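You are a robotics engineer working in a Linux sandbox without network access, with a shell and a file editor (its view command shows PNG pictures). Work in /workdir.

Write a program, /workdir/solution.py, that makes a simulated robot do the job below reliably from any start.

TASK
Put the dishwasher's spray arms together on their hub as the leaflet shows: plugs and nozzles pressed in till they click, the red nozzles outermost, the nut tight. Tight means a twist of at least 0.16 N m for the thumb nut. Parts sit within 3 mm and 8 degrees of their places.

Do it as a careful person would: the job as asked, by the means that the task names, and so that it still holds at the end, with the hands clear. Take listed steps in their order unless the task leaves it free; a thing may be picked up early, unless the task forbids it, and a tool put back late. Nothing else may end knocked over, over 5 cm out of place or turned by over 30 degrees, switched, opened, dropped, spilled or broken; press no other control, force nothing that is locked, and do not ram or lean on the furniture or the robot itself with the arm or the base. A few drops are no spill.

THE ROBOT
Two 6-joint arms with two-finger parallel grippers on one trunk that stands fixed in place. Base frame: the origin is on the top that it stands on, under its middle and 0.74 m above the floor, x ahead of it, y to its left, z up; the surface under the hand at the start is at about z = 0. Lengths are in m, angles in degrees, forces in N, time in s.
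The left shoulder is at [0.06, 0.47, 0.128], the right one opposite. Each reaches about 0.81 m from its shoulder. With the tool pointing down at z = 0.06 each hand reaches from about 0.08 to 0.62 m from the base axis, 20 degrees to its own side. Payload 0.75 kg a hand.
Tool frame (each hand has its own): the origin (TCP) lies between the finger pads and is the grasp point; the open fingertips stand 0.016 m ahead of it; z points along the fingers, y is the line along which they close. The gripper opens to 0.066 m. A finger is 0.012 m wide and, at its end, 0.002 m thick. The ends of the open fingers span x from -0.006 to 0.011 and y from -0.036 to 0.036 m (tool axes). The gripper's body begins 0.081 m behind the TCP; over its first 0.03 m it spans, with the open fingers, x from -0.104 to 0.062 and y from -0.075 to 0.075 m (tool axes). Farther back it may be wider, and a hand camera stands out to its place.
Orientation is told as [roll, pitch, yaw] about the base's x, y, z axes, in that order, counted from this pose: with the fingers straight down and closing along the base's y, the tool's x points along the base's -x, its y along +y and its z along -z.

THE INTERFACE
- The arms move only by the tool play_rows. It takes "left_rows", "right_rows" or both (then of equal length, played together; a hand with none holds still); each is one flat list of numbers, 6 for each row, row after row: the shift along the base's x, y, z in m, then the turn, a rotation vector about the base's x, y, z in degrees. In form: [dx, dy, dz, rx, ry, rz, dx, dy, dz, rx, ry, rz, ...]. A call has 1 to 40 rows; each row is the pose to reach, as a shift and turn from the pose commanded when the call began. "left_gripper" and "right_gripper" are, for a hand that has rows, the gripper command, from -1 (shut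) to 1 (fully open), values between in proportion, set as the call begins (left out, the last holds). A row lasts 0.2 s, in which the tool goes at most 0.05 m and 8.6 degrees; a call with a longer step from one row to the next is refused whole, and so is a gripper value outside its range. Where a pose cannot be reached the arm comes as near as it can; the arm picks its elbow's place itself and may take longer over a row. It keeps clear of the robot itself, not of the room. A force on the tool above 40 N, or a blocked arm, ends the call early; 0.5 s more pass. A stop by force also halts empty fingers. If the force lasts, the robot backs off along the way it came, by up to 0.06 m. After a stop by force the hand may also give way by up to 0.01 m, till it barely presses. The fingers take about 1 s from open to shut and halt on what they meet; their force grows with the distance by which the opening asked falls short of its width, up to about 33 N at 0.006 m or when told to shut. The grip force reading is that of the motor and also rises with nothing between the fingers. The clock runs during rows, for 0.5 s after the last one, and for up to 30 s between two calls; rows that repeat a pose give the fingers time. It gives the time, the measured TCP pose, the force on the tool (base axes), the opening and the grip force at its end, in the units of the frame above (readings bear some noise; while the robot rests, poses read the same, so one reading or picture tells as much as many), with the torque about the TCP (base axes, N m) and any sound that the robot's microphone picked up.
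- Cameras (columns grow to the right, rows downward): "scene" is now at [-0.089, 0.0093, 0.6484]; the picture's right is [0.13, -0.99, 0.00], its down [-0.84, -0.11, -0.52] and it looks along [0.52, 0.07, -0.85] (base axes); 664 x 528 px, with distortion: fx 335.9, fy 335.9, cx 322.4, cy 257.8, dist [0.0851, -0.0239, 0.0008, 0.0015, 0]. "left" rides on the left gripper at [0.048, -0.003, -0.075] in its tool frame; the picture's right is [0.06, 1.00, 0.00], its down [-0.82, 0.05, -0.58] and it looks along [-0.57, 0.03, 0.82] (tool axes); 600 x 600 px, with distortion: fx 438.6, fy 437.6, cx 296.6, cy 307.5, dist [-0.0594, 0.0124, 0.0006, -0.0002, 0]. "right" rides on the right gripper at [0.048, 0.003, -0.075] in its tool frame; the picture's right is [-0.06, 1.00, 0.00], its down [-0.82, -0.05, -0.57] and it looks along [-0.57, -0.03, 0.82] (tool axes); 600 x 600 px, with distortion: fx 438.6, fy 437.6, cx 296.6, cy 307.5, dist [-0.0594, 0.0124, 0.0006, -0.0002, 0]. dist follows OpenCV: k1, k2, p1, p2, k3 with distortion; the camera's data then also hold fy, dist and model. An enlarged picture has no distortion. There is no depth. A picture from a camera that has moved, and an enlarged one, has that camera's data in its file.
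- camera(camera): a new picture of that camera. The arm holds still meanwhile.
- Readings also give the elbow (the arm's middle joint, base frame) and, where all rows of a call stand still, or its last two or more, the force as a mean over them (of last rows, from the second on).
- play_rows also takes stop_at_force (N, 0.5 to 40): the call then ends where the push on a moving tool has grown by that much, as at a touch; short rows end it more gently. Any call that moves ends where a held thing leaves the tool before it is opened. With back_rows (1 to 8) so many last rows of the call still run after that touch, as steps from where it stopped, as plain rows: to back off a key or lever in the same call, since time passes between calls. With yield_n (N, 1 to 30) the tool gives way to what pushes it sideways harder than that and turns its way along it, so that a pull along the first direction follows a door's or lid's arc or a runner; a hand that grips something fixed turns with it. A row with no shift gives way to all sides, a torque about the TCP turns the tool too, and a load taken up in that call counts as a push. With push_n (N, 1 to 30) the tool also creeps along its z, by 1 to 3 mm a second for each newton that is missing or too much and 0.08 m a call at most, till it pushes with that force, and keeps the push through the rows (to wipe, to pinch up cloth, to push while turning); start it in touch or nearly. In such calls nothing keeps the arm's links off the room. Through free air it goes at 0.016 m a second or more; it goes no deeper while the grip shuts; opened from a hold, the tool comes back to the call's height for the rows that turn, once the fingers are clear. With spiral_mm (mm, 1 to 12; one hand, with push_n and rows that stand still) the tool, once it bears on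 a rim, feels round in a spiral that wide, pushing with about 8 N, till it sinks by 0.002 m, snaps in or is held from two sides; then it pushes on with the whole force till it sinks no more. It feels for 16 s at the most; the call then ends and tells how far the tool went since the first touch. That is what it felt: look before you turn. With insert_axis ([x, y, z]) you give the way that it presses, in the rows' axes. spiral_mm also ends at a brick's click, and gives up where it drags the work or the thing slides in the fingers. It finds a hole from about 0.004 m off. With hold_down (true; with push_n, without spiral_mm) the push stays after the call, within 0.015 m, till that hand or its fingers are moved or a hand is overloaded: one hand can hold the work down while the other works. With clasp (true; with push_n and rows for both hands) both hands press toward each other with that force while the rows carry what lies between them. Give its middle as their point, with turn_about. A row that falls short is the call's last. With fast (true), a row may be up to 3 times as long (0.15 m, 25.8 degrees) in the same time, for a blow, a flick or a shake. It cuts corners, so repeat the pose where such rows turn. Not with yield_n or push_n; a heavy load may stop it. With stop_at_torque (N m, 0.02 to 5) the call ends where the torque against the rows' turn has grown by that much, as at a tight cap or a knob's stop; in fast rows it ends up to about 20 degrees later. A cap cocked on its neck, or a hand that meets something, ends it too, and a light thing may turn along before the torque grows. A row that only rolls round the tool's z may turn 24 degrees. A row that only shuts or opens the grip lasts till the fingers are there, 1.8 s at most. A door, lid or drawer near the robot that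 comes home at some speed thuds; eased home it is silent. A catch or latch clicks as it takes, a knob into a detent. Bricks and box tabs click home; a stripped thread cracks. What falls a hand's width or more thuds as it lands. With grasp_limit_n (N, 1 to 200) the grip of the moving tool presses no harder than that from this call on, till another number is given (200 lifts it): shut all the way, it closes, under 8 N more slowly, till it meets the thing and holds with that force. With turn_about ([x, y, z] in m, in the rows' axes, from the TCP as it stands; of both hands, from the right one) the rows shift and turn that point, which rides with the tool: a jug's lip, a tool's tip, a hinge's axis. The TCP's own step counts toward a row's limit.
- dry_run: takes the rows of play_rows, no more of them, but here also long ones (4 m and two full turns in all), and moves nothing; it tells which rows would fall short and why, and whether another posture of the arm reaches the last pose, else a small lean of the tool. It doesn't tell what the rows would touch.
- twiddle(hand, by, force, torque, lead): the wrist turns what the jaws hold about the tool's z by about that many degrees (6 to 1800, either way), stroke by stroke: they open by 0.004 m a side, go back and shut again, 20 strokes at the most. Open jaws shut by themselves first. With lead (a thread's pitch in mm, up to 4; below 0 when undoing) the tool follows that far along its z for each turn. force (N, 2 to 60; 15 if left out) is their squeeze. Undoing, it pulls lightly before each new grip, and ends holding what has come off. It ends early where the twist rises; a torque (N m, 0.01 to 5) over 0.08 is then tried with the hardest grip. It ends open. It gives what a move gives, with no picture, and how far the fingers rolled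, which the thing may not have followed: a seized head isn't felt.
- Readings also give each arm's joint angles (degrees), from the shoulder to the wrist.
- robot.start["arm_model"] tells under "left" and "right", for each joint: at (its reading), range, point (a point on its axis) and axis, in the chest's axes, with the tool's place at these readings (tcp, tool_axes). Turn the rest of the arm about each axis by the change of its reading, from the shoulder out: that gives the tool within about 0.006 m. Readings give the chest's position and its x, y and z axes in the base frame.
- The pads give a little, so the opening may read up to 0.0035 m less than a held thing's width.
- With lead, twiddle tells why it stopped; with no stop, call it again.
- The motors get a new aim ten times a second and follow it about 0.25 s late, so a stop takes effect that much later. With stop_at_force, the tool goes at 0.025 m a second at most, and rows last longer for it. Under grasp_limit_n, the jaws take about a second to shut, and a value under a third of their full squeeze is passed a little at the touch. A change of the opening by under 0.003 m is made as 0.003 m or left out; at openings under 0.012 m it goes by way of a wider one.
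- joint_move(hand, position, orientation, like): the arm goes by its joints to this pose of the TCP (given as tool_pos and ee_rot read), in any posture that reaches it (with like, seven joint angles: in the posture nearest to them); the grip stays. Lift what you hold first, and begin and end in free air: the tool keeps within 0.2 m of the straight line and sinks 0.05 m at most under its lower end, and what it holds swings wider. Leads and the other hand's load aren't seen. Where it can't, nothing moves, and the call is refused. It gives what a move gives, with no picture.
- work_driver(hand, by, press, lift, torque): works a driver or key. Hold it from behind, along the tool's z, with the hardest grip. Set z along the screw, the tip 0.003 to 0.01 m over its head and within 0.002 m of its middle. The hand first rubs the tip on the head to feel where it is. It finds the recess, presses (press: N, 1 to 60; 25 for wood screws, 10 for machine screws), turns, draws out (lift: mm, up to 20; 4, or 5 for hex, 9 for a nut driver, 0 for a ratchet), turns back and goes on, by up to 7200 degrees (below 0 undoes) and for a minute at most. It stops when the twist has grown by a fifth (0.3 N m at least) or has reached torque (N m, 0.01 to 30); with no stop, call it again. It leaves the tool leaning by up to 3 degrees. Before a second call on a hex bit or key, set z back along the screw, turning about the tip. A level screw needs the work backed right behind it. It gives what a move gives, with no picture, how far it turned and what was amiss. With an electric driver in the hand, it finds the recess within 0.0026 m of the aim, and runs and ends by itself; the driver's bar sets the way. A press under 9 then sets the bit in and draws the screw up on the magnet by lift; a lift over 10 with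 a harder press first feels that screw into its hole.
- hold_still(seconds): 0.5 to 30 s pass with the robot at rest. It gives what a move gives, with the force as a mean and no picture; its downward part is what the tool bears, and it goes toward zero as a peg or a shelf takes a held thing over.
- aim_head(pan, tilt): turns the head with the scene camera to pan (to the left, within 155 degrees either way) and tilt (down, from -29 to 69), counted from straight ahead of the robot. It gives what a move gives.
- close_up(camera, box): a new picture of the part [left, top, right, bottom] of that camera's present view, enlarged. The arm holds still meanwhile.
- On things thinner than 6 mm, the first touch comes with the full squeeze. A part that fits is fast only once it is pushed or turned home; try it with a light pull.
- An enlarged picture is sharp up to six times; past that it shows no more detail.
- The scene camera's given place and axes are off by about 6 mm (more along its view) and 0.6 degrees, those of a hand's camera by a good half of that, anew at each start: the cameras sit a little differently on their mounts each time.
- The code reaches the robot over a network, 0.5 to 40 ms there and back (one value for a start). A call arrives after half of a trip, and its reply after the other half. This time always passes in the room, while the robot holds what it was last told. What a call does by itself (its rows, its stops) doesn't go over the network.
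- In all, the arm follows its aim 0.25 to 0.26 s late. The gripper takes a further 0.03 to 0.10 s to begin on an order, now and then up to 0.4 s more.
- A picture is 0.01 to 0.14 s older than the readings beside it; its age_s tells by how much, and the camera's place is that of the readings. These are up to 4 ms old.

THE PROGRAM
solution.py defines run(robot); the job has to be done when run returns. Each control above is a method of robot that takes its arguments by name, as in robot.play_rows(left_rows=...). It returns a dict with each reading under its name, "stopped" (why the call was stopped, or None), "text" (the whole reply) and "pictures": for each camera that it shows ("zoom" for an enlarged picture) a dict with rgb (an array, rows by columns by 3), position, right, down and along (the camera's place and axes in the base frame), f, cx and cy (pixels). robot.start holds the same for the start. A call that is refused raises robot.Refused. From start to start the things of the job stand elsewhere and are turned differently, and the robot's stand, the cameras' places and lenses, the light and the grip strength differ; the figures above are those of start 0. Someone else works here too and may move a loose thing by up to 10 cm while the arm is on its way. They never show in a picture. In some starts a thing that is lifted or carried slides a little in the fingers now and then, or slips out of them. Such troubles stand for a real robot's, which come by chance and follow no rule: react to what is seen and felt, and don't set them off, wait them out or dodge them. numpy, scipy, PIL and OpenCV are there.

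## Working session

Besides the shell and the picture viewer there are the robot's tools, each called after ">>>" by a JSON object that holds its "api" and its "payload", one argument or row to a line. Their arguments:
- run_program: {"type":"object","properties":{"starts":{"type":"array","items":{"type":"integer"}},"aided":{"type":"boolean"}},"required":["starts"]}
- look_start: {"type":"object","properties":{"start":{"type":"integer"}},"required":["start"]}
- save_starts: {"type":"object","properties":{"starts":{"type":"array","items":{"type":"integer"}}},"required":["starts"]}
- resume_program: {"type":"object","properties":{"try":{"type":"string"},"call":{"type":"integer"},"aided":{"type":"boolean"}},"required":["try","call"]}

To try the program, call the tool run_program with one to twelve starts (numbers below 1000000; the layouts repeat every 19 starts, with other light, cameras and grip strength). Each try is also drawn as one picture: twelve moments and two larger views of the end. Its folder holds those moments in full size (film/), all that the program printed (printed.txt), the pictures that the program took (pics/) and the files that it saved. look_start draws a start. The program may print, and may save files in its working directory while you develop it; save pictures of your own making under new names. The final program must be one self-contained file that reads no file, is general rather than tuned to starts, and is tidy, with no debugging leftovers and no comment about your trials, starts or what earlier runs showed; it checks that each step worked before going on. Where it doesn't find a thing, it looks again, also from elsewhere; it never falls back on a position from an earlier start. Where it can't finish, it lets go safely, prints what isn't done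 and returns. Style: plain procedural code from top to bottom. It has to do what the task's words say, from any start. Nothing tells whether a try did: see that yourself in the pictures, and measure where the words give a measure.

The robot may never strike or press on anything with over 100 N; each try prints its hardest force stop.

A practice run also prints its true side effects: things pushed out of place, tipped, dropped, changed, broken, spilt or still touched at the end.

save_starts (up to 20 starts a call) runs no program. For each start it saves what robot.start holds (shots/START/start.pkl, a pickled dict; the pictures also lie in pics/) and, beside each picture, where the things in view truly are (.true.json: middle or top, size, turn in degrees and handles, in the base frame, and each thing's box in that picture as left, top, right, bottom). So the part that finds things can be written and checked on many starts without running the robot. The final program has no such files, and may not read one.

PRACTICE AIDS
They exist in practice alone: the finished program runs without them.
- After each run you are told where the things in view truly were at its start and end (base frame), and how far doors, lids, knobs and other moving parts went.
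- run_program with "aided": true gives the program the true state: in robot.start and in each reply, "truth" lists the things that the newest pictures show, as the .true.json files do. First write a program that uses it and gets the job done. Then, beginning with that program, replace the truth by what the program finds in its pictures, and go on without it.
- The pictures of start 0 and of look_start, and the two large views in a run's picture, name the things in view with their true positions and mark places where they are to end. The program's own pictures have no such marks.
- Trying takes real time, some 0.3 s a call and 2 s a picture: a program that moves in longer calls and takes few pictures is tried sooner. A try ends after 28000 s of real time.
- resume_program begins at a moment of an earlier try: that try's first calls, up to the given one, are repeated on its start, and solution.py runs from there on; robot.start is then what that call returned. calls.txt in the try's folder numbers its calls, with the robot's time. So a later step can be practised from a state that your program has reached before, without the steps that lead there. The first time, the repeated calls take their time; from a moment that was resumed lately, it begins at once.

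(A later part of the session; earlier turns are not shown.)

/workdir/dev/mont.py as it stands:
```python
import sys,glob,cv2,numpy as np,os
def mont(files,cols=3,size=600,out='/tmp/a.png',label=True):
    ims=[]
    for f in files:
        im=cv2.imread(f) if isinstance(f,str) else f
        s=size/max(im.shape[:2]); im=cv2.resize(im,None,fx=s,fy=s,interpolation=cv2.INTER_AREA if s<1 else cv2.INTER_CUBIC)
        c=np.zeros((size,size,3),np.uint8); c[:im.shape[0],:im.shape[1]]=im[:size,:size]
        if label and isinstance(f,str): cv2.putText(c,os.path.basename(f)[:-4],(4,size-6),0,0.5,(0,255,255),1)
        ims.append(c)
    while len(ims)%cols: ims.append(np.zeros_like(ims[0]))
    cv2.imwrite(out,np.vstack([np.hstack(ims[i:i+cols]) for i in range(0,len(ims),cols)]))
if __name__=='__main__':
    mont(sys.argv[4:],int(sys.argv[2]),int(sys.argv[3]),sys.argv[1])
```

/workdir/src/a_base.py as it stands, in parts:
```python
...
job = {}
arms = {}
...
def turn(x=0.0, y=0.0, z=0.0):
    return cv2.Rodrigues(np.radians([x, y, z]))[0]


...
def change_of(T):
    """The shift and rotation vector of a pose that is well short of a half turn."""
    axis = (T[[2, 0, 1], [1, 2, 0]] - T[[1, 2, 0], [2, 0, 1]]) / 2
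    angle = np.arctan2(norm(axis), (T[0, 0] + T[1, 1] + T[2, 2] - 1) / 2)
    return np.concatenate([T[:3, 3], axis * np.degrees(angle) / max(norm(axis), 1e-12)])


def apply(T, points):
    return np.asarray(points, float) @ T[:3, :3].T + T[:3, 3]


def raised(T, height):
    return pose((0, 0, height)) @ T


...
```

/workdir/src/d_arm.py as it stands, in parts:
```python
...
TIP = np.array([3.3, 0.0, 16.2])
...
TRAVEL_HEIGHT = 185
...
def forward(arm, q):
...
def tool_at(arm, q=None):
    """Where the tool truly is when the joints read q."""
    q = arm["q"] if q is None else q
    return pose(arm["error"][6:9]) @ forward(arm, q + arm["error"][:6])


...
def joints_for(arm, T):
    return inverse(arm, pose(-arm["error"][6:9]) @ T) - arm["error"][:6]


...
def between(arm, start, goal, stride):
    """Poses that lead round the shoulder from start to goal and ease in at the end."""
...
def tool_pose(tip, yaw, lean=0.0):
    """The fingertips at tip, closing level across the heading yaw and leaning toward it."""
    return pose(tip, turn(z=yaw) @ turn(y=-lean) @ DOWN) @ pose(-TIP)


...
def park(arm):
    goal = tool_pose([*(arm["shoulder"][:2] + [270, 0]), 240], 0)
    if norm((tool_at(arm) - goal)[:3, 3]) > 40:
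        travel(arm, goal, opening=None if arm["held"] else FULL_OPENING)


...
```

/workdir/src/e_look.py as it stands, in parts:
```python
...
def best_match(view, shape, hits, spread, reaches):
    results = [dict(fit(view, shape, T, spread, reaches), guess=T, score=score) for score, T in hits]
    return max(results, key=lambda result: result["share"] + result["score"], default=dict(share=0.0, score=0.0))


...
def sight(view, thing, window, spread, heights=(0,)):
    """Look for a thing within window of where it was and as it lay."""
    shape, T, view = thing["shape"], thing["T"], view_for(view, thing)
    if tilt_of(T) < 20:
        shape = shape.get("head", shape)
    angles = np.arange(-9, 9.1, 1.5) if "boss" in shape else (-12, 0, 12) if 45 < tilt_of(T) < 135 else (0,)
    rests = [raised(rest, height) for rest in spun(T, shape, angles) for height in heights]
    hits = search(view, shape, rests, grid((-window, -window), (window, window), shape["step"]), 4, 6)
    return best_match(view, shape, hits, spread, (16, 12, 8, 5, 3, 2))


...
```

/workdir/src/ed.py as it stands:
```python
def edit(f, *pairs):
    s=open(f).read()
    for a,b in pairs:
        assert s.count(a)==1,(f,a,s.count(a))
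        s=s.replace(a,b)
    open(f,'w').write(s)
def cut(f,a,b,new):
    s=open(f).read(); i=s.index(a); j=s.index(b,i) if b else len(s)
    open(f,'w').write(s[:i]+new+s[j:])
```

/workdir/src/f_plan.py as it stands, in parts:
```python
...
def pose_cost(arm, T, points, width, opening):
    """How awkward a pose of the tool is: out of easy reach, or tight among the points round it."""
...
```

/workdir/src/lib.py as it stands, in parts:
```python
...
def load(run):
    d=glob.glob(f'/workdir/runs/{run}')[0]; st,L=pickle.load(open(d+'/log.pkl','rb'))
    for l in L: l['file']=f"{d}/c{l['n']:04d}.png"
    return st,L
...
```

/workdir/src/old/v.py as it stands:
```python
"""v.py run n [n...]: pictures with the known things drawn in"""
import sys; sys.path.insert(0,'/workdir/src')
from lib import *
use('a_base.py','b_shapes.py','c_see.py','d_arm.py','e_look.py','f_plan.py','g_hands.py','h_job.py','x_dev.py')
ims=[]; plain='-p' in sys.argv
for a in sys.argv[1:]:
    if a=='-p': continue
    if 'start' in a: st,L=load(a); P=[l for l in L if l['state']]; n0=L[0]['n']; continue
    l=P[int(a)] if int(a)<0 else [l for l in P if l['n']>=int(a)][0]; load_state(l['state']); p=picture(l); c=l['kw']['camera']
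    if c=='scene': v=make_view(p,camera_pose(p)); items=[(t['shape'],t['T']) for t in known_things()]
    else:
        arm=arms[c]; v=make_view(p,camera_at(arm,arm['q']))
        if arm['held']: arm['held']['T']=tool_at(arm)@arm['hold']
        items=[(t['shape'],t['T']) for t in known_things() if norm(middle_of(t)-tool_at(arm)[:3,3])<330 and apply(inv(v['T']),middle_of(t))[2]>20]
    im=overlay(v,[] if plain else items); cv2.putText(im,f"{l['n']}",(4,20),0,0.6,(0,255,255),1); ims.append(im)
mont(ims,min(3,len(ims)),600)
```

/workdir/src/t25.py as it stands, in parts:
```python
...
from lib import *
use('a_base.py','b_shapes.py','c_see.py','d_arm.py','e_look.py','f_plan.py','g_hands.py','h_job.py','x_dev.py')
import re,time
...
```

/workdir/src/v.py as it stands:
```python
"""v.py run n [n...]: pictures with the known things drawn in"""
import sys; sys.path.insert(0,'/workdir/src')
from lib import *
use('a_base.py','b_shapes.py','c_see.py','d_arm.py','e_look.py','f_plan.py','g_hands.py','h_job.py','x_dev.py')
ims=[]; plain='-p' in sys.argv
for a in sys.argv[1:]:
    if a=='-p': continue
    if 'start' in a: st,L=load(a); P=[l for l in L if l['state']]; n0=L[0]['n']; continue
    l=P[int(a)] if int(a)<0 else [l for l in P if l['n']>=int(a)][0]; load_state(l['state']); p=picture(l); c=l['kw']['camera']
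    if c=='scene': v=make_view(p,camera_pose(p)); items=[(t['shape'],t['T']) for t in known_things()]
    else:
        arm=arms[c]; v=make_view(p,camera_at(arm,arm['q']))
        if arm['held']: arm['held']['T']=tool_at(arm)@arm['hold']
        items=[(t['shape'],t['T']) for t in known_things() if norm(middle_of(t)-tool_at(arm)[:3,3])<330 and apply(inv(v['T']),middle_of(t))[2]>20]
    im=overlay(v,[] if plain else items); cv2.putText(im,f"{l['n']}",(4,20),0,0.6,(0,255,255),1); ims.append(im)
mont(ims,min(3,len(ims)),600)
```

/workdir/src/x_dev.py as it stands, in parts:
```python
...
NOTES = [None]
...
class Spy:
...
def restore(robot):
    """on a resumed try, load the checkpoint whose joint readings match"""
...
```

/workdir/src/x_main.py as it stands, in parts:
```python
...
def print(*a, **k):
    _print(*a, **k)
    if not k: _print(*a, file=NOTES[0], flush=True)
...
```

```bash
cd /workdir/src; python3 - <<'EOF'
from ed import *
edit('e_look.py',("    return best_match(view, shape, hits, spread, (16, 12, 8, 5, 3, 2))","    return best_match(view, shape, [(0, guess) for _, guess in [(0, T), *hits]], spread, (16, 12, 8, 5, 3, 2))"))
EOF
(python3 t25.py "hub" 026_start{7,10} > /tmp/r1.txt 2>&1 &  python3 t25.py "wide arm,narrow arm" 026_start{0,6,7,9,11} > /tmp/r2.txt 2>&1; wait); cat /tmp/r1.txt /tmp/r2.txt | cut -c4-; python3 v.py 026_start7 410 026_start10 284 026_start11 392
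```

```text
_start7 29 hub left None 0.96 True 0.96 321 0.4 [-1.9  4.5 -1.6]
_start7 98 hub left wide arm 0.83 True 0.84 161 0.4 [ 2.3 -3.5  2.3]
_start7 142 hub left wide arm 0.75 True 0.8 197 0.5 [ 2.8 -4.3  2.2]
_start7 197 hub left wide arm 0.8 True 0.81 192 2.2 [-0.1  0.  -5.5]
_start7 327 hub left narrow arm 0.75 True 0.8 121 1.8 [ 0.1 -2.1 -4.8]
_start7 337 hub left narrow arm 0.34 True 0.81 95 0.4 [ 1.3 -3.2  2.7]
_start7 400 hub left narrow arm 0.69 True 0.77 104 0.3 [ 1.8 -2.9  2. ]
_start7 410 hub left narrow arm 0.78 False 0.46 53 0.0 [nan nan nan]
_start10 239 hub left narrow arm 0.77 True 0.82 117 0.1 [-2.7  3.8  0.8]
_start10 250 hub left narrow arm 0.82 True 0.83 115 0.4 [-1.9  4.1 -0.2]
_start10 260 hub left narrow arm 0.77 True 0.78 114 0.5 [ 0.3 -0.1  2.7]
_start10 273 hub left None 0.73 True 0.76 177 0.4 [ 0.4 -2.8 -1.6]
_start10 284 hub right nut 0.86 True 0.61 113 0.7 [0.3 1.5 0.5]
ok 29.0 share 0.82 old ok 29 0.805 time 4
_start0 611 narrow arm right white nozzle 0.83 True 0.82 155 1.2 [0.7 1.8 1.6]
_start6 522 narrow arm right white nozzle 0.91 True 0.68 175 0.6 [ 0.3 -1.5  0.2]
 ok 149.0 share 0.886 old ok 127 0.779 time 45
```

View /tmp/a.png

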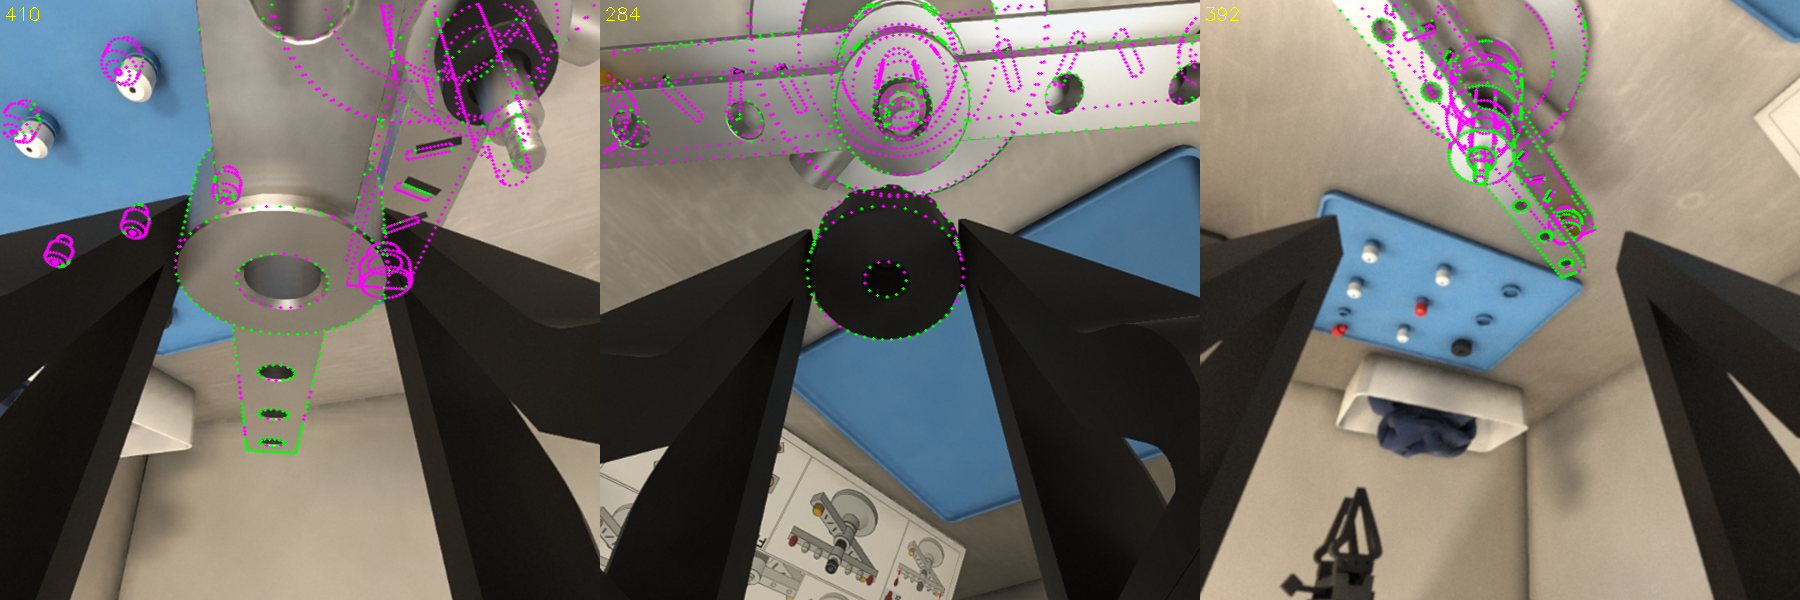

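```bash
cd /workdir; ls shots | tr '\n' ' '; ls shots/7 shots/7/pics; python3 - <<'EOF'
import json,glob
for f in glob.glob('/workdir/shots/7/pics/*scene*.true.json'):
    d=json.load(open(f)); d=d if isinstance(d,list) else d.get('things',d)
    for t in d: print({k:v for k,v in t.items() if k!='box'})
EOF
python3 - <<'EOF'
import sys; sys.path.insert(0,'/workdir/src')
from lib import *
st,L=load('026_start7')
for l in L:
    if 704<=l['n']<=718:
        r=l['reply']
        if l['call']=='camera': print(l['n'],[ (t['name'],t['centre'],t['yaw'],t['tilt']) for t in r['truth'] if 'red' in t['name']])
        else: print(l['n'],l['call'],r.get('right_tool_pos'),r.get('right_ee_rot'),r.get('right_contact_force'),r.get('right_width'),r.get('heard'))
EOF
sed -n '/== red nozzle: call 703/,$p' runs/026_start7/notes.txt | head -8 | cut -c1-200
```

```text
0 1 10 11 12 13 14 15 16 17 18 2 3 4 5 6 7 8 9 shots/7:
pics
start.pkl

shots/7/pics:
000_left.json
000_left.png
000_left.true.json
000_right.json
000_right.png
000_right.true.json
000_scene.json
000_scene.png
000_scene.true.json
{'name': 'spray arm hub', 'centre': [0.403, 0.025, 0.073], 'size': [0.15, 0.15, 0.145], 'yaw': -40.0, 'tilt': 0, 'foot_top_z': [0.0, 0.145]}
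{'name': 'bearing ring', 'centre': [0.274, 0.24, 0.01], 'size': [0.048, 0.048, 0.009], 'yaw': -91.0, 'tilt': 0, 'foot_top_z': [0.005, 0.014]}
{'name': 'wide wash arm', 'centre': [0.348, 0.401, 0.019], 'size': [0.28, 0.05, 0.028], 'yaw': -1.0, 'tilt': 0, 'foot_top_z': [0.005, 0.033]}
{'name': 'spacer bush', 'centre': [0.415, 0.257, 0.015], 'size': [0.032, 0.032, 0.02], 'yaw': -47.0, 'tilt': 0, 'foot_top_z': [0.005, 0.025]}
{'name': 'narrow rinse arm', 'centre': [0.346, 0.316, 0.016], 'size': [0.27, 0.04, 0.022], 'yaw': -1.0, 'tilt': 0, 'foot_top_z': [0.005, 0.027]}
{'name': 'flush plug', 'centre': [0.42, -0.197, 0.017], 'size': [0.028, 0.028, 0.024], 'yaw': -90.0, 'tilt': 0, 'foot_top_z': [0.005, 0.029]}
{'name': 'flush plug', 'centre': [0.42, -0.277, 0.017], 'size': [0.028, 0.028, 0.024], 'yaw': -90.0, 'tilt': 0, 'foot_top_z': [0.005, 0.029]}
{'name': 'white nozzle', 'centre': [0.235, -0.197, 0.018], 'size': [0.017, 0.017, 0.025], 'yaw': -90.0, 'tilt': 0, 'foot_top_z': [0.005, 0.03]}
{'name': 'white nozzle', 'centre': [0.235, -0.277, 0.018], 'size': [0.017, 0.017, 0.025], 'yaw': -90.0, 'tilt': 0, 'foot_top_z': [0.005, 0.03]}
{'name': 'white nozzle', 'centre': [0.326, -0.357, 0.018], 'size': [0.017, 0.017, 0.025], 'yaw': -90.0, 'tilt': 0, 'foot_top_z': [0.005, 0.03]}
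{'name': 'white nozzle', 'centre': [0.325, -0.197, 0.018], 'size': [0.017, 0.017, 0.025], 'yaw': -90.0, 'tilt': 0, 'foot_top_z': [0.005, 0.03]}
{'name': 'red nozzle', 'centre': [0.244, -0.406, 0.014], 'size': [0.017, 0.017, 0.025], 'yaw': 165.0, 'tilt': 90, 'foot_top_z': [0.005, 0.022]}
{'name': 'red nozzle', 'centre': [0.325, -0.277, 0.018], 'size': [0.017, 0.017, 0.025], 'yaw': -90.0, 'tilt': 0, 'foot_top_z': [0.005, 0.03]}
{'name': 'thumb nut', 'centre': [0.421, -0.357, 0.015], 'size': [0.034, 0.034, 0.019], 'yaw': -90.0, 'tilt': 0, 'foot_top_z': [0.005, 0.024]}
{'name': 'nozzle tray', 'centre': [0.335, -0.282, 0.007], 'size': [0.29, 0.33, 0.013], 'yaw': -90.0, 'tilt': 0, 'foot_top_z': [0.0, 0.013]}
{'name': 'spray arm tray', 'centre': [0.346, 0.326, 0.006], 'size': [0.29, 0.33, 0.012], 'yaw': -91.0, 'tilt': 0, 'foot_top_z': [0.0, 0.012]}
704 play_rows [0.2396, -0.4034, 0.0779] [-2.6, -1.9, 163.8] [2.1, 0.9, -1.4] 0.0505 None
705 [('red nozzle', [0.243, -0.408, 0.014], -105.0, 90), ('red nozzle', [0.363, -0.096, 0.129], -58.0, 2)]
706 play_rows [0.241, -0.4062, 0.0464] [-2.3, -2.3, 162.7] [1.9, 0.7, -0.6] 0.0505 None
707 [('red nozzle', [0.243, -0.408, 0.014], -105.0, 90), ('red nozzle', [0.363, -0.096, 0.129], -58.0, 2)]
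708 play_rows [0.2422, -0.4052, 0.0392] [-2.3, -2.3, 162.9] [3.4, 1.3, -3.3] 0.0254 None
709 play_rows [0.2413, -0.4056, 0.0287] [-2.2, -2.1, 162.4] [-5.7, -2.5, 21.1] 0.0262 None
710 play_rows [0.2416, -0.4056, 0.0286] [-2.2, -2.0, 162.0] [-9.8, -2.3, 29.2] 0.0262 None
711 play_rows [0.2418, -0.4058, 0.0288] [-2.0, -2.1, 161.8] [-3.3, -1.9, 8.0] 0.0257 None
712 play_rows [0.2421, -0.4049, 0.0289] [-2.3, -2.2, 162.1] [1.4, 0.4, 2.2] 0.0356 None
713 joint_move [0.2374, -0.4062, 0.038] [-1.7, -3.2, 162.0] [1.3, -1.1, -5.6] 0.0356 None
714 play_rows [0.3336, -0.4742, 0.2525] [3.5, 0.1, 0.9] [1.1, -0.2, -2.1] 0.0656 None
715 [('red nozzle', [0.244, -0.408, 0.014], -105.0, 90), ('red nozzle', [0.363, -0.096, 0.129], -58.0, 2)]
716 close_up None None None None None
717 close_up None None None None None
718 close_up None None None None None
    [703] == red nozzle: call 703 t 1195.3
    [703] grip red nozzle right 40 None
    [703] grip red nozzle left 40 None
    [703] rests [6.09 6.1  3.41 3.44 3.44 3.46 3.47 3.47 3.47 3.5  3.5  3.53]
    [705] spot red nozzle [ 1.48 -0.87  2.13] [ 0.15  0.57 -0.69] 0.89 88
    [707] spot red nozzle [ 0.26 -0.01  0.23] [ 0.1   0.36 -0.27] 0.95 92
  [711] STOP stopped in row 5 (right hand): the force on the tool passed its limit at 40 N (the readings are from after the stop); the commanded pose is now the measured one
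Trying again, as the right arm was stopped: stopped in row 5 (right hand): the force on the tool passed its limit at 40 N (the readings are from after the stop); the commanded pose is now the measured
```

```bash
cd /workdir; python3 - <<'EOF'
import json,glob,numpy as np
for s in range(19):
    d=json.load(open(f'/workdir/shots/{s}/pics/000_scene.true.json')); d=d if isinstance(d,list) else d.get('things',d)
    tr=[t for t in d if t['name']=='nozzle tray'][0]; a=np.radians(tr['yaw']); R=np.array([[np.cos(a),np.sin(a)],[-np.sin(a),np.cos(a)]])
    ly=[t for t in d if t['tilt']>45]; hub=[t for t in d if 'hub' in t['name']][0]
    print(s,'hub',hub['centre'][:2],'tray',tr['centre'][:2],tr['yaw'],tr['size'],[(t['name'][:3],t['centre'][:2],(1000*R@(np.array(t['centre'])-tr['centre'])[:2]).round().tolist(),(t['yaw']-tr['yaw']+90)%180-90) for t in ly])
EOF
python3 src/v.py -p 026_start7 707 026_start11 900 026_start10 552
```

```text
0 hub [0.319, 0.113] tray [0.362, -0.231] -84.0 [0.29, 0.33, 0.013] [('red', [0.261, -0.369], [127.0, -115.0], 85.0)]
1 hub [0.335, 0.046] tray [0.363, -0.288] -93.0 [0.29, 0.33, 0.013] [('red', [0.272, -0.41], [127.0, -84.0], -19.0)]
2 hub [0.351, 0.028] tray [0.354, -0.285] -90.0 [0.29, 0.33, 0.013] [('red', [0.249, -0.408], [123.0, -105.0], -15.0)]
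3 hub [0.392, 0.0] tray [0.397, -0.283] -90.0 [0.29, 0.33, 0.013] [('red', [0.272, -0.38], [97.0, -125.0], 29.0)]
4 hub [0.384, -0.026] tray [0.379, -0.331] -87.0 [0.29, 0.33, 0.013] [('red', [0.173, -0.379], [37.0, -208.0], -29.0)]
5 hub [0.352, -0.008] tray [0.397, -0.327] -91.0 [0.29, 0.33, 0.013] [('red', [0.274, -0.43], [105.0, -121.0], 62.0)]Traceback (most recent call last):
  File "<stdin>", line 5, in <module>
KeyError: 'tilt'
```

View /tmp/a.png

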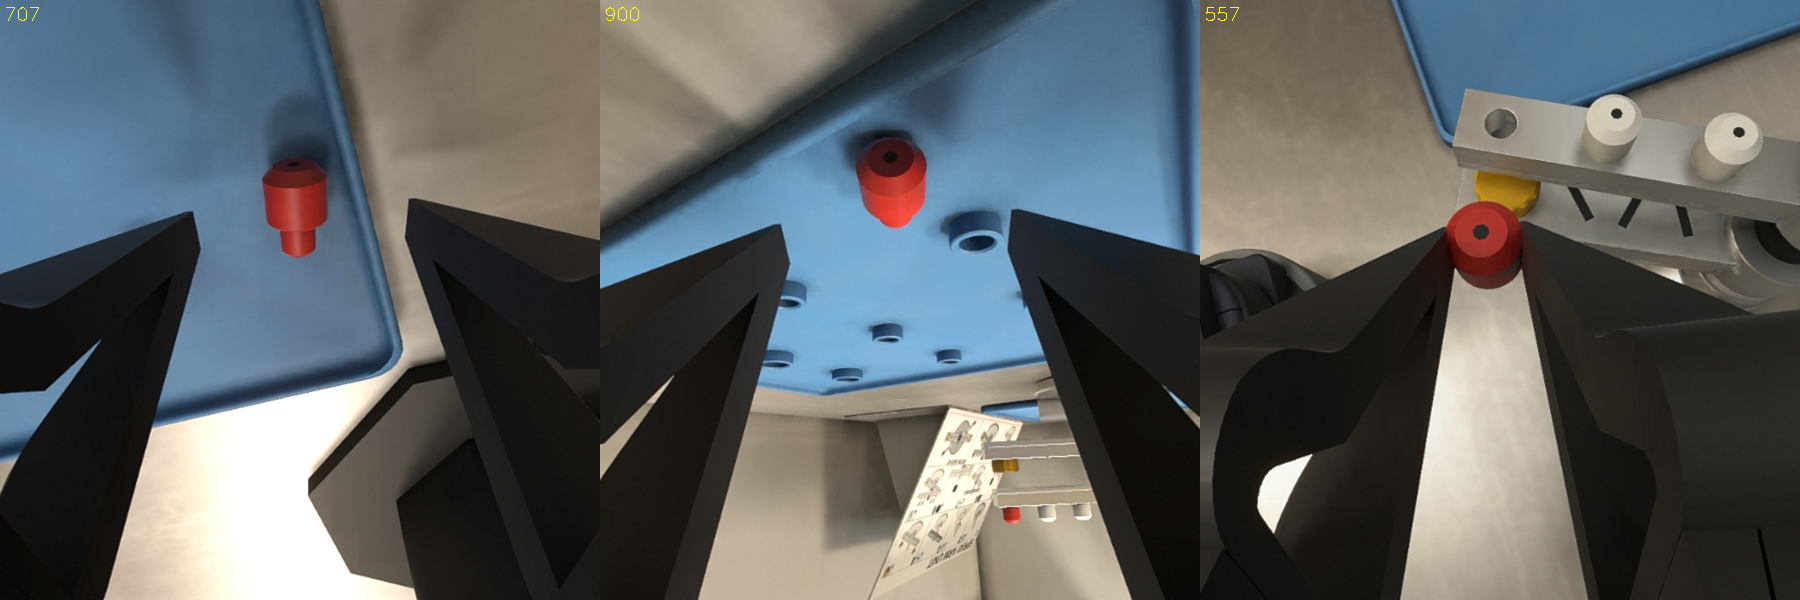

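```bash
cd /workdir; python3 - <<'EOF'
import json,glob,numpy as np
for s in range(19):
    d=json.load(open(f'/workdir/shots/{s}/pics/000_scene.true.json')); d=d if isinstance(d,list) else d.get('things',d)
    tr=[t for t in d if t['name']=='nozzle tray'][0]; a=np.radians(tr['yaw']); R=np.array([[np.cos(a),np.sin(a)],[-np.sin(a),np.cos(a)]])
    ly=[t for t in d if t.get('tilt',0)>45]; hub=[t for t in d if 'hub' in t['name']][0]
    print(s,'hub',hub['centre'][:2],'tray',tr['centre'][:2],tr['yaw'],[(t['name'][:3],t['centre'],(1000*R@(np.array(t['centre'])-tr['centre'])[:2]).round().tolist(),(t['yaw']-tr['yaw']+90)%180-90) for t in ly])
EOF
cd runs; for s in 1 2 4 6 10 11; do echo "-- $s"; tac 026_start$s/notes.txt | awk '{print} /== red nozzle/{n++; if(n>=(S==11||S==1?1:2)) exit}' S=$s | tac | grep -E "grip|rests|Trying|==|width" | head -12| cut -c1-150; done
```

```text
0 hub [0.319, 0.113] tray [0.362, -0.231] -84.0 [('red', [0.261, -0.369, 0.014], [127.0, -115.0], 85.0)]
1 hub [0.335, 0.046] tray [0.363, -0.288] -93.0 [('red', [0.272, -0.41, 0.014], [127.0, -84.0], -19.0)]
2 hub [0.351, 0.028] tray [0.354, -0.285] -90.0 [('red', [0.249, -0.408, 0.014], [123.0, -105.0], -15.0)]
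3 hub [0.392, 0.0] tray [0.397, -0.283] -90.0 [('red', [0.272, -0.38, 0.014], [97.0, -125.0], 29.0)]
4 hub [0.384, -0.026] tray [0.379, -0.331] -87.0 [('red', [0.173, -0.379, 0.009], [37.0, -208.0], -29.0)]
5 hub [0.352, -0.008] tray [0.397, -0.327] -91.0 [('red', [0.274, -0.43, 0.014], [105.0, -121.0], 62.0)]
6 hub [0.27, -0.067] tray [0.35, -0.372] -81.0 [('red', [0.248, -0.508, 0.014], [118.0, -122.0], -81.0)]
7 hub [0.403, 0.025] tray [0.335, -0.282] -90.0 [('red', [0.244, -0.406, 0.014], [124.0, -91.0], 75.0)]
8 hub [0.389, -0.119] tray [0.343, -0.384] -91.0 [('red', [0.256, -0.485, 0.014], [103.0, -85.0], -41.0)]
9 hub [0.329, 0.008] tray [0.334, -0.271] -87.0 [('red', [0.214, -0.349, 0.014], [72.0, -124.0], 24.0)]
10 hub [0.296, -0.095] tray [0.374, -0.384] -88.0 [('red', [0.239, -0.503, 0.014], [114.0, -139.0], 4.0)]
11 hub [0.393, -0.054] tray [0.36, -0.379] -90.0 [('red', [0.265, -0.498, 0.014], [119.0, -95.0], -31.0)]
12 hub [0.404, 0.017] tray [0.337, -0.284] -88.0 [('red', [0.191, -0.337, 0.014], [48.0, -148.0], -10.0)]
13 hub [0.309, 0.037] tray [0.363, -0.269] -79.0 [('red', [0.235, -0.383, 0.014], [87.0, -147.0], -17.0)]
14 hub [0.296, -0.104] tray [0.355, -0.391] -90.0 [('red', [0.229, -0.577, 0.009], [186.0, -126.0], -41.0)]
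15 hub [0.348, 0.021] tray [0.364, -0.241] -91.0 [('red', [0.224, -0.303, 0.014], [64.0, -139.0], -19.0)]
16 hub [0.333, -0.019] tray [0.369, -0.291] -88.0 [('red', [0.246, -0.334, 0.014], [39.0, -124.0], 18.0)]
17 hub [0.348, -0.054] tray [0.359, -0.341] -90.0 [('red', [0.18, -0.423, 0.009], [82.0, -179.0], -14.0)]
18 hub [0.379, -0.005] tray [0.373, -0.286] -87.0 [('red', [0.167, -0.4, 0.009], [103.0, -212.0], -30.0)]
-- 1
    [688] == red nozzle: call 688 t 1111.0
    [694] grip red nozzle right 17.92 (np.float64(45.98641639548367), array([-27.43,  13.96, 130.61,  -5.17,  80.96, 153.16]))
Trying again, as the red nozzle is not where it was.
    [696] == trouble: call 696 t 1129.1
    [702] grip red nozzle right 40 None
    [702] grip red nozzle left 8.3 (np.float64(44.0), array([  36.2 ,   35.88,   89.34,   54.61,   52.01, -101.81]))
Trying again, as the red nozzle is not where it was.
    [704] == trouble: call 704 t 1145.8
    [710] grip red nozzle right 40 None
    [710] grip red nozzle left 8.3 (np.float64(44.0), array([  36.2 ,   35.88,   89.34,   54.61,   52.01, -101.81]))
Trying again, as the red nozzle is not where it was.
    [712] == trouble: call 712 t 1161.5
-- 2
    [505] == red nozzle: call 505 t 813.3
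    [505] grip red nozzle right 11.35 (np.float64(44.0), array([ -42.35,   13.19,  129.51,   23.79,   76.98, -162.46]))
    [512] width 15.5 16.94 [ 0.37  0.34 -0.18]
    [542] == red nozzle: call 542 t 886.7
-- 4
    [662] == red nozzle: call 662 t 1071.5
    [662] grip red nozzle right 11.82 (np.float64(37.698446330876436), array([ -39.79,    6.25,  136.54,    1.2 ,   75.19, -157.92]))
    [669] width 15.6 16.94 [ 0.02  0.87 -0.32]
Trying again, as there is no way to put the red nozzle in place as it is held.
    [687] == trouble: call 687 t 1122.8
Trying again, as there is no way to put the red nozzle in place as it is held.
    [692] == trouble: call 692 t 1131.4
    [704] grip red nozzle right 10.72 (np.float64(44.0), array([ -7.82,  30.51,  98.2 , -40.41,  76.29, 129.09]))
    [711] width 15.6 16.94 [-0.01 -0.53  0.02]
    [768] == red nozzle: call 768 t 1268.8
-- 6
    [623] == red nozzle: call 623 t 995.8
    [623] grip red nozzle right 40 None
    [623] grip red nozzle left 40 None
    [623] rests [6.12 6.12 2.54 2.55 2.57 2.58 2.6  2.6  2.62 2.63 2.64 2.66]
    [630] width 15.6 16.94 [ 0.47  0.41 -0.17]
    [638] grip red nozzle right 10.52 (np.float64(44.0), array([-19.72,  23.57, 110.87, -14.4 ,  86.38, 168.87]))
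    [646] width 15.6 16.94 [0.26 0.08 0.15]
Trying again, as the red nozzle is not on its seat.
    [708] == trouble: call 708 t 1146.2
    [716] == red nozzle: call 716 t 1159.6
-- 10
    [546] == red nozzle: call 546 t 919.0
    [546] grip red nozzle right 13.88 (np.float64(45.98641639548367), array([ -29.38,    5.1 ,  143.59,   34.56,   68.08, -136.26]))
    [553] width 15.5 16.94 [-0.31 -0.74 -0.29]
    [601] == red nozzle: call 601 t 1020.6
-- 11
    [896] == red nozzle: call 896 t 1530.7
    [896] grip red nozzle right 30.49 (np.float64(35.0), array([ 40.79,  -7.88, 152.2 , -41.41,  53.98, 139.05]))
Trying again, as the right arm did not get to where it was sent.
    [902] == trouble: call 902 t 1542.0
    [909] grip red nozzle right 27.9 (np.float64(35.0), array([ 40.79,  -7.88, 152.2 , -41.41,  53.98, 139.05]))
Trying again, as the right arm did not get to where it was sent.
    [916] == trouble: call 916 t 1561.0
    [923] grip red nozzle right 27.9 (np.float64(35.0), array([ 40.79,  -7.88, 152.2 , -41.41,  53.98, 139.05]))
Trying again, as the right arm did not get to where it was sent.
    [929] == trouble: call 929 t 1578.4
    [936] grip red nozzle right 27.9 (np.float64(35.0), array([ 40.79,  -7.88, 152.2 , -41.41,  53.98, 139.05]))
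Trying again, as the right arm did not get to where it was sent.
```

```bash
cd /workdir/src; cat mk.sh; cat x_main.py | head -3; cat > x_e4.py <<'EOF'

def run(robot):
    robot = Spy(robot); NOTES[0] = open('notes.txt', 'w'); restore(robot)
    arm = arms['right']
    park(arm)
    def dry(T):
        start = tool_at(arm); poses = []
        for goal in (raised(T, TRAVEL_HEIGHT - apply(T, TIP)[2]), T):
            poses += between(arm, start, goal, 60)[:-1]; start = goal
        aims = [forward(arm, joints_for(arm, P)) for P in poses][-40:]
        rows = [np.r_[(P - arm["aim"])[:3, 3] / 1000, change_of(P @ inv(arm["aim"]))[3:]] for P in aims]
        rows = [np.r_[(P - arm["aim"])[:3, 3] / 1000, Rotation.from_matrix((P @ inv(arm["aim"]))[:3,:3]).as_rotvec(degrees=True)] for P in aims]
        return len(rows), robot.dry_run(right_rows=np.ravel(rows).tolist())
    n, r = dry(tool_at(arm, np.array([40.79, -7.88, 152.2, -41.41, 53.98, 139.05])))
    print(n, {k: v for k, v in r.items() if k != 'pictures'})
    rng = np.random.default_rng(0); out = []
    while len(out) < 500:
        b, d, yaw, lean = rng.uniform(-40, 80), rng.uniform(105, 260), rng.uniform(-180, 180), rng.choice([0, 0, 12, 24, 35, 44, -12, -24])
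        T = tool_pose(arm['shoulder'] * [1, 1, 0] + turn(z=b) @ [d, 0, 7], yaw, lean)
        q = joints_for(arm, T)
        if not (((q > arm["range"][:, 0] + 3) & (q < arm["range"][:, 1] - 3)).all() and abs(q[3]) < 85 and q[4] > 5): continue
        try: n, r = dry(T); out.append((T, q, joints_for(arm, raised(T, TRAVEL_HEIGHT - apply(T, TIP)[2])), pose_cost(arm, T, job['fixtures'], 17, 22), n, r['text']))
        except robot.Refused as e: print('refused', e)
    pickle.dump(out, open('dry.pkl', 'wb'))
    print(arm['range'])
EOF
git -C /workdir status >/dev/null 2>&1; ./mk.sh a_base.py b_shapes.py c_see.py d_arm.py e_look.py f_plan.py g_hands.py h_job.py x_dev.py x_e4.py; tail -5 ../solution.py
```

```text
#!/bin/bash
cd /workdir/src; cat "$@" > ../solution.py; python3 -m py_compile ../solution.py
_run, _set_up, _print = run, set_up, print
def set_up(robot):
    if not restore(robot): _set_up(robot)
        if not (((q > arm["range"][:, 0] + 3) & (q < arm["range"][:, 1] - 3)).all() and abs(q[3]) < 85 and q[4] > 5): continue
        try: n, r = dry(T); out.append((T, q, joints_for(arm, raised(T, TRAVEL_HEIGHT - apply(T, TIP)[2])), pose_cost(arm, T, job['fixtures'], 17, 22), n, r['text']))
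        except robot.Refused as e: print('refused', e)
    pickle.dump(out, open('dry.pkl', 'wb'))
    print(arm['range'])
```

>>> {"api": "resume_program", "payload": {
  "try": "026_start11",
  "call": 27,
  "aided": true
}}

```text
start 11: the program ran to its end; ended at 73 s after 501 calls; force stops 0; side effects: none; picture: runs/027_start11/film.png
truly, at the start (base frame, m): spray arm hub middle [0.393, -0.054, 0.073], turned -106.0 degrees; bearing ring middle [0.25, 0.125, 0.01], turned -89.0 degrees; wide wash arm middle [0.316, 0.29, 0.019], turned 1.0 degrees; spacer bush middle [0.382, 0.109, 0.015], turned -151.0 degrees; narrow rinse arm middle [0.318, 0.205, 0.016], turned 1.0 degrees; flush plug middle [0.445, -0.295, 0.017], turned -90.0 degrees; flush plug middle [0.445, -0.375, 0.017], turned -90.0 degrees; white nozzle middle [0.26, -0.294, 0.018], turned -90.0 degrees; white nozzle middle [0.26, -0.374, 0.018], turned -90.0 degrees; white nozzle middle [0.35, -0.454, 0.018], turned -90.0 degrees; white nozzle middle [0.35, -0.294, 0.018], turned -90.0 degrees; red nozzle middle [0.265, -0.498, 0.014], turned 59.0 degrees; red nozzle middle [0.35, -0.374, 0.018], turned -90.0 degrees; thumb nut middle [0.445, -0.455, 0.015], turned -90.0 degrees; nozzle tray middle [0.36, -0.379, 0.007], turned -90.0 degrees; blue t-shirt middle [0.478, -0.657, 0.049], its own corners (two of the hem, then the upper outer ends) [[0.596, -0.66, 0.007], [0.453, -0.671, 0.006], [0.593, -0.592, 0.006], [0.551, -0.721, 0.006]], the middle of its top edge [0.341, -0.634, 0.009], 12% lying open
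truly, at the end (base frame, m): spray arm hub middle [0.393, -0.054, 0.073], turned -106.0 degrees; bearing ring middle [0.25, 0.125, 0.01], turned -89.0 degrees; wide wash arm middle [0.316, 0.29, 0.019], turned 1.0 degrees; spacer bush middle [0.382, 0.109, 0.015], turned -151.0 degrees; narrow rinse arm middle [0.318, 0.205, 0.016], turned 1.0 degrees; flush plug middle [0.445, -0.295, 0.017], turned -90.0 degrees; flush plug middle [0.445, -0.375, 0.017], turned -90.0 degrees; white nozzle middle [0.26, -0.294, 0.018], turned -90.0 degrees; white nozzle middle [0.26, -0.374, 0.018], turned -90.0 degrees; white nozzle middle [0.35, -0.454, 0.018], turned -90.0 degrees; white nozzle middle [0.35, -0.294, 0.018], turned -90.0 degrees; red nozzle middle [0.265, -0.498, 0.014], turned 59.0 degrees; red nozzle middle [0.35, -0.374, 0.018], turned -90.0 degrees; thumb nut middle [0.445, -0.455, 0.015], turned -90.0 degrees; nozzle tray middle [0.36, -0.379, 0.007], turned -90.0 degrees; blue t-shirt middle [0.478, -0.657, 0.049], its own corners (two of the hem, then the upper outer ends) [[0.596, -0.66, 0.007], [0.453, -0.671, 0.006], [0.593, -0.592, 0.006], [0.551, -0.721, 0.006]], the middle of its top edge [0.341, -0.634, 0.009], 12% lying open
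'yaw': -106.0, 'tilt': 0, 'foot_top_z': [0.0, 0.145]}, {'name': 'bearing ring', 'centre': [0.25, 0.125, 0.01], 'size': [0.048, 0.048, 0.009], 'yaw': -89.0, 'tilt': 0, 'foot_top_z': [0.005, 0.014]}, {'name': 'wide wash arm', 'centre': [0.316, 0.29, 0.019], 'size': [0.28, 0.05, 0.028], 'yaw': 1.0, 'tilt': 0, 'foot_top_z': [0.005, 0.033]}, {'name': 'spacer bush', 'centre': [0.382, 0.109, 0.015], 'size': [0.032, 0.032, 0.02], 'yaw': -151.0, 'tilt': 0, 'foot_top_z': [0.005, 0.025]}, {'name': 'narrow rinse arm', 'centre': [0.318, 0.205, 0.016], 'size': [0.27, 0.04, 0.022], 'yaw': 1.0, 'tilt': 0, 'foot_top_z': [0.005, 0.027]}, {'name': 'flush plug', 'centre': [0.445, -0.295, 0.017], 'size': [0.028, 0.028, 0.024], 'yaw': -90.0, 'tilt': 0, 'foot_top_z': [0.005, 0.029]}, {'name': 'flush plug', 'centre': [0.445, -0.375, 0.017], 'size': [0.028, 0.028, 0.024], 'yaw': -90.0, 'tilt': 0, 'foot_top_z': [0.005, 0.029]}, {'name': 'white nozzle', 'centre': [0.26, -0.294, 0.018], 'size': [0.017, 0.017, 0.025], 'yaw': -90.0, 'tilt': 0, 'foot_top_z': [0.005, 0.03]}, {'name': 'white nozzle', 'centre': [0.26, -0.374, 0.018], 'size': [0.017, 0.017, 0.025], 'yaw': -90.0, 'tilt': 0, 'foot_top_z': [0.005, 0.03]}, {'name': 'white nozzle', 'centre': [0.35, -0.454, 0.018], 'size': [0.017, 0.017, 0.025], 'yaw': -90.0, 'tilt': 0, 'foot_top_z': [0.005, 0.03]}, {'name': 'white nozzle', 'centre': [0.35, -0.294, 0.018], 'size': [0.017, 0.017, 0.025], 'yaw': -90.0, 'tilt': 0, 'foot_top_z': [0.005, 0.03]}, {'name': 'red nozzle', 'centre': [0.265, -0.498, 0.014], 'size': [0.017, 0.017, 0.025], 'yaw': 59.0, 'tilt': 90, 'foot_top_z': [0.005, 0.022]}, {'name': 'red nozzle', 'centre': [0.35, -0.374, 0.018], 'size': [0.017, 0.017, 0.025], 'yaw': -90.0, 'tilt': 0, 'foot_top_z': [0.005, 0.03]}, {'name': 'thumb nut', 'centre':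 [0.445, -0.455, 0.015], 'size': [0.034, 0.034, 0.019], 'yaw': -90.0, 'tilt': 0, 'foot_top_z': [0.005, 0.024]}, {'name': 'nozzle tray', 'centre': [0.36, -0.379, 0.007], 'size': [0.29, 0.33, 0.013], 'yaw': -90.0, 'tilt': 0, 'foot_top_z': [0.0, 0.013]}, {'name': 'blue t-shirt', 'centre': [0.478, -0.657, 0.049], 'corners': [[0.378, -0.706, 0.047], [0.582, -0.726, 0.014], [0.598, -0.581, 0.024], [0.38, -0.567, 0.031]], 'top_z': 0.141, 'own_corners': [[0.596, -0.66, 0.007], [0.453, -0.671, 0.006], [0.593, -0.592, 0.006], [0.551, -0.721, 0.006]], 'lies_open': 0.12, 'neck': [0.341, -0.634, 0.009]}]}
[[-175.  175.]
 [-104.   70.]
 [   2.  178.]
 [-175.  175.]
 [-105.  126.]
 [-175.  175.]]
```

```bash
cd /workdir/src; ls -la; wc -l a_base.py b_shapes.py c_see.py d_arm.py e_look.py f_plan.py g_hands.py h_job.py x_dev.py x_main.py; cat dev.sh
```

```text
total 276
drwxr-xr-x  3 agent agent  4096 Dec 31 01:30 .
drwxr-xr-x 10 agent agent  4096 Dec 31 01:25 ..
-rw-r--r--  1 agent agent  1539 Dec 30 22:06 a_base.py
-rw-r--r--  1 agent agent  5704 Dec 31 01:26 b_shapes.py
-rw-r--r--  1 agent agent 11475 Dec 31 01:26 c_see.py
-rw-r--r--  1 agent agent   502 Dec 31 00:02 crop.py
-rw-r--r--  1 agent agent 12026 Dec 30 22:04 d_arm.py
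-rw-r--r--  1 agent agent   107 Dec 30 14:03 dev.sh
-rw-r--r--  1 agent agent 15026 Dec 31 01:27 e_look.py
-rw-r--r--  1 agent agent   287 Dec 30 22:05 ed.py
-rw-r--r--  1 agent agent  8114 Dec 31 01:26 f_plan.py
-rw-r--r--  1 agent agent 12270 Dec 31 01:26 g_hands.py
-rw-r--r--  1 agent agent 11501 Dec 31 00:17 h_job.py
-rw-r--r--  1 agent agent   844 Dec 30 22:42 hubfit.py
-rw-r--r--  1 agent agent  3986 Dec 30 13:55 lib.py
-rwxr-xr-x  1 agent agent    93 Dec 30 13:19 mk.sh
-rw-r--r--  1 agent agent   554 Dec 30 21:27 mkcp.py
-rw-r--r--  1 agent agent   894 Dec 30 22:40 nutcrop.py
drwxr-xr-x  2 agent agent  4096 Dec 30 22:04 old
-rw-r--r--  1 agent agent   624 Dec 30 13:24 t1.py
-rw-r--r--  1 agent agent  5891 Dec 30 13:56 t10.py
-rw-r--r--  1 agent agent  6546 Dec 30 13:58 t10b.py
-rw-r--r--  1 agent agent  1533 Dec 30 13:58 t11.py
-rw-r--r--  1 agent agent  1600 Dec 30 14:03 t12.py
-rw-r--r--  1 agent agent  1479 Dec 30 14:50 t13.py
-rw-r--r--  1 agent agent  2197 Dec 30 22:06 t14.py
-rw-r--r--  1 agent agent  1788 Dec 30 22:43 t15.py
-rw-r--r--  1 agent agent   898 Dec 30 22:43 t16.py
-rw-r--r--  1 agent agent   741 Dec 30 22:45 t17.py
-rw-r--r--  1 agent agent   685 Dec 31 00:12 t18.py
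-rw-r--r--  1 agent agent  1824 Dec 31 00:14 t19.py
-rw-r--r--  1 agent agent  1489 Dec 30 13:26 t2.py
-rw-r--r--  1 agent agent  1201 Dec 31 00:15 t20.py
-rw-r--r--  1 agent agent   789 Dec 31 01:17 t21.py
-rw-r--r--  1 agent agent  1214 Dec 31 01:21 t22.py
-rw-r--r--  1 agent agent  1119 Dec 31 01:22 t23.py
-rw-r--r--  1 agent agent  1534 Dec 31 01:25 t24.py
-rw-r--r--  1 agent agent  1944 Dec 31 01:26 t25.py
-rw-r--r--  1 agent agent  1068 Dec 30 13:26 t3.py
-rw-r--r--  1 agent agent  1094 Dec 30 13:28 t4.py
-rw-r--r--  1 agent agent  1283 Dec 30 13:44 t5.py
-rw-r--r--  1 agent agent  1389 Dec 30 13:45 t6.py
-rw-r--r--  1 agent agent  1123 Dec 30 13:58 t7.py
-rw-r--r--  1 agent agent   934 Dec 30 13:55 t8.py
-rw-r--r--  1 agent agent   906 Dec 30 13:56 t9.py
-rw-r--r--  1 agent agent  1066 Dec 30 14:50 v.py
-rw-r--r--  1 agent agent  2352 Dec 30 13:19 x_collect.py
-rw-r--r--  1 agent agent  1980 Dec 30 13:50 x_collect2.py
-rw-r--r--  1 agent agent  3277 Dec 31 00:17 x_dev.py
-rw-r--r--  1 agent agent   956 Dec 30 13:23 x_e1.py
-rw-r--r--  1 agent agent  1358 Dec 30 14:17 x_e2.py
-rw-r--r--  1 agent agent  1089 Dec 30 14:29 x_e3.py
-rw-r--r--  1 agent agent  1615 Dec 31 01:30 x_e4.py
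-rw-r--r--  1 agent agent   317 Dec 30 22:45 x_main.py
   64 a_base.py
  107 b_shapes.py
  210 c_see.py
  273 d_arm.py
  285 e_look.py
  153 f_plan.py
  270 g_hands.py
  266 h_job.py
   50 x_dev.py
   10 x_main.py
 1688 total
./mk.sh a_base.py b_shapes.py c_see.py d_arm.py e_look.py f_plan.py g_hands.py h_job.py x_dev.py x_main.py
```

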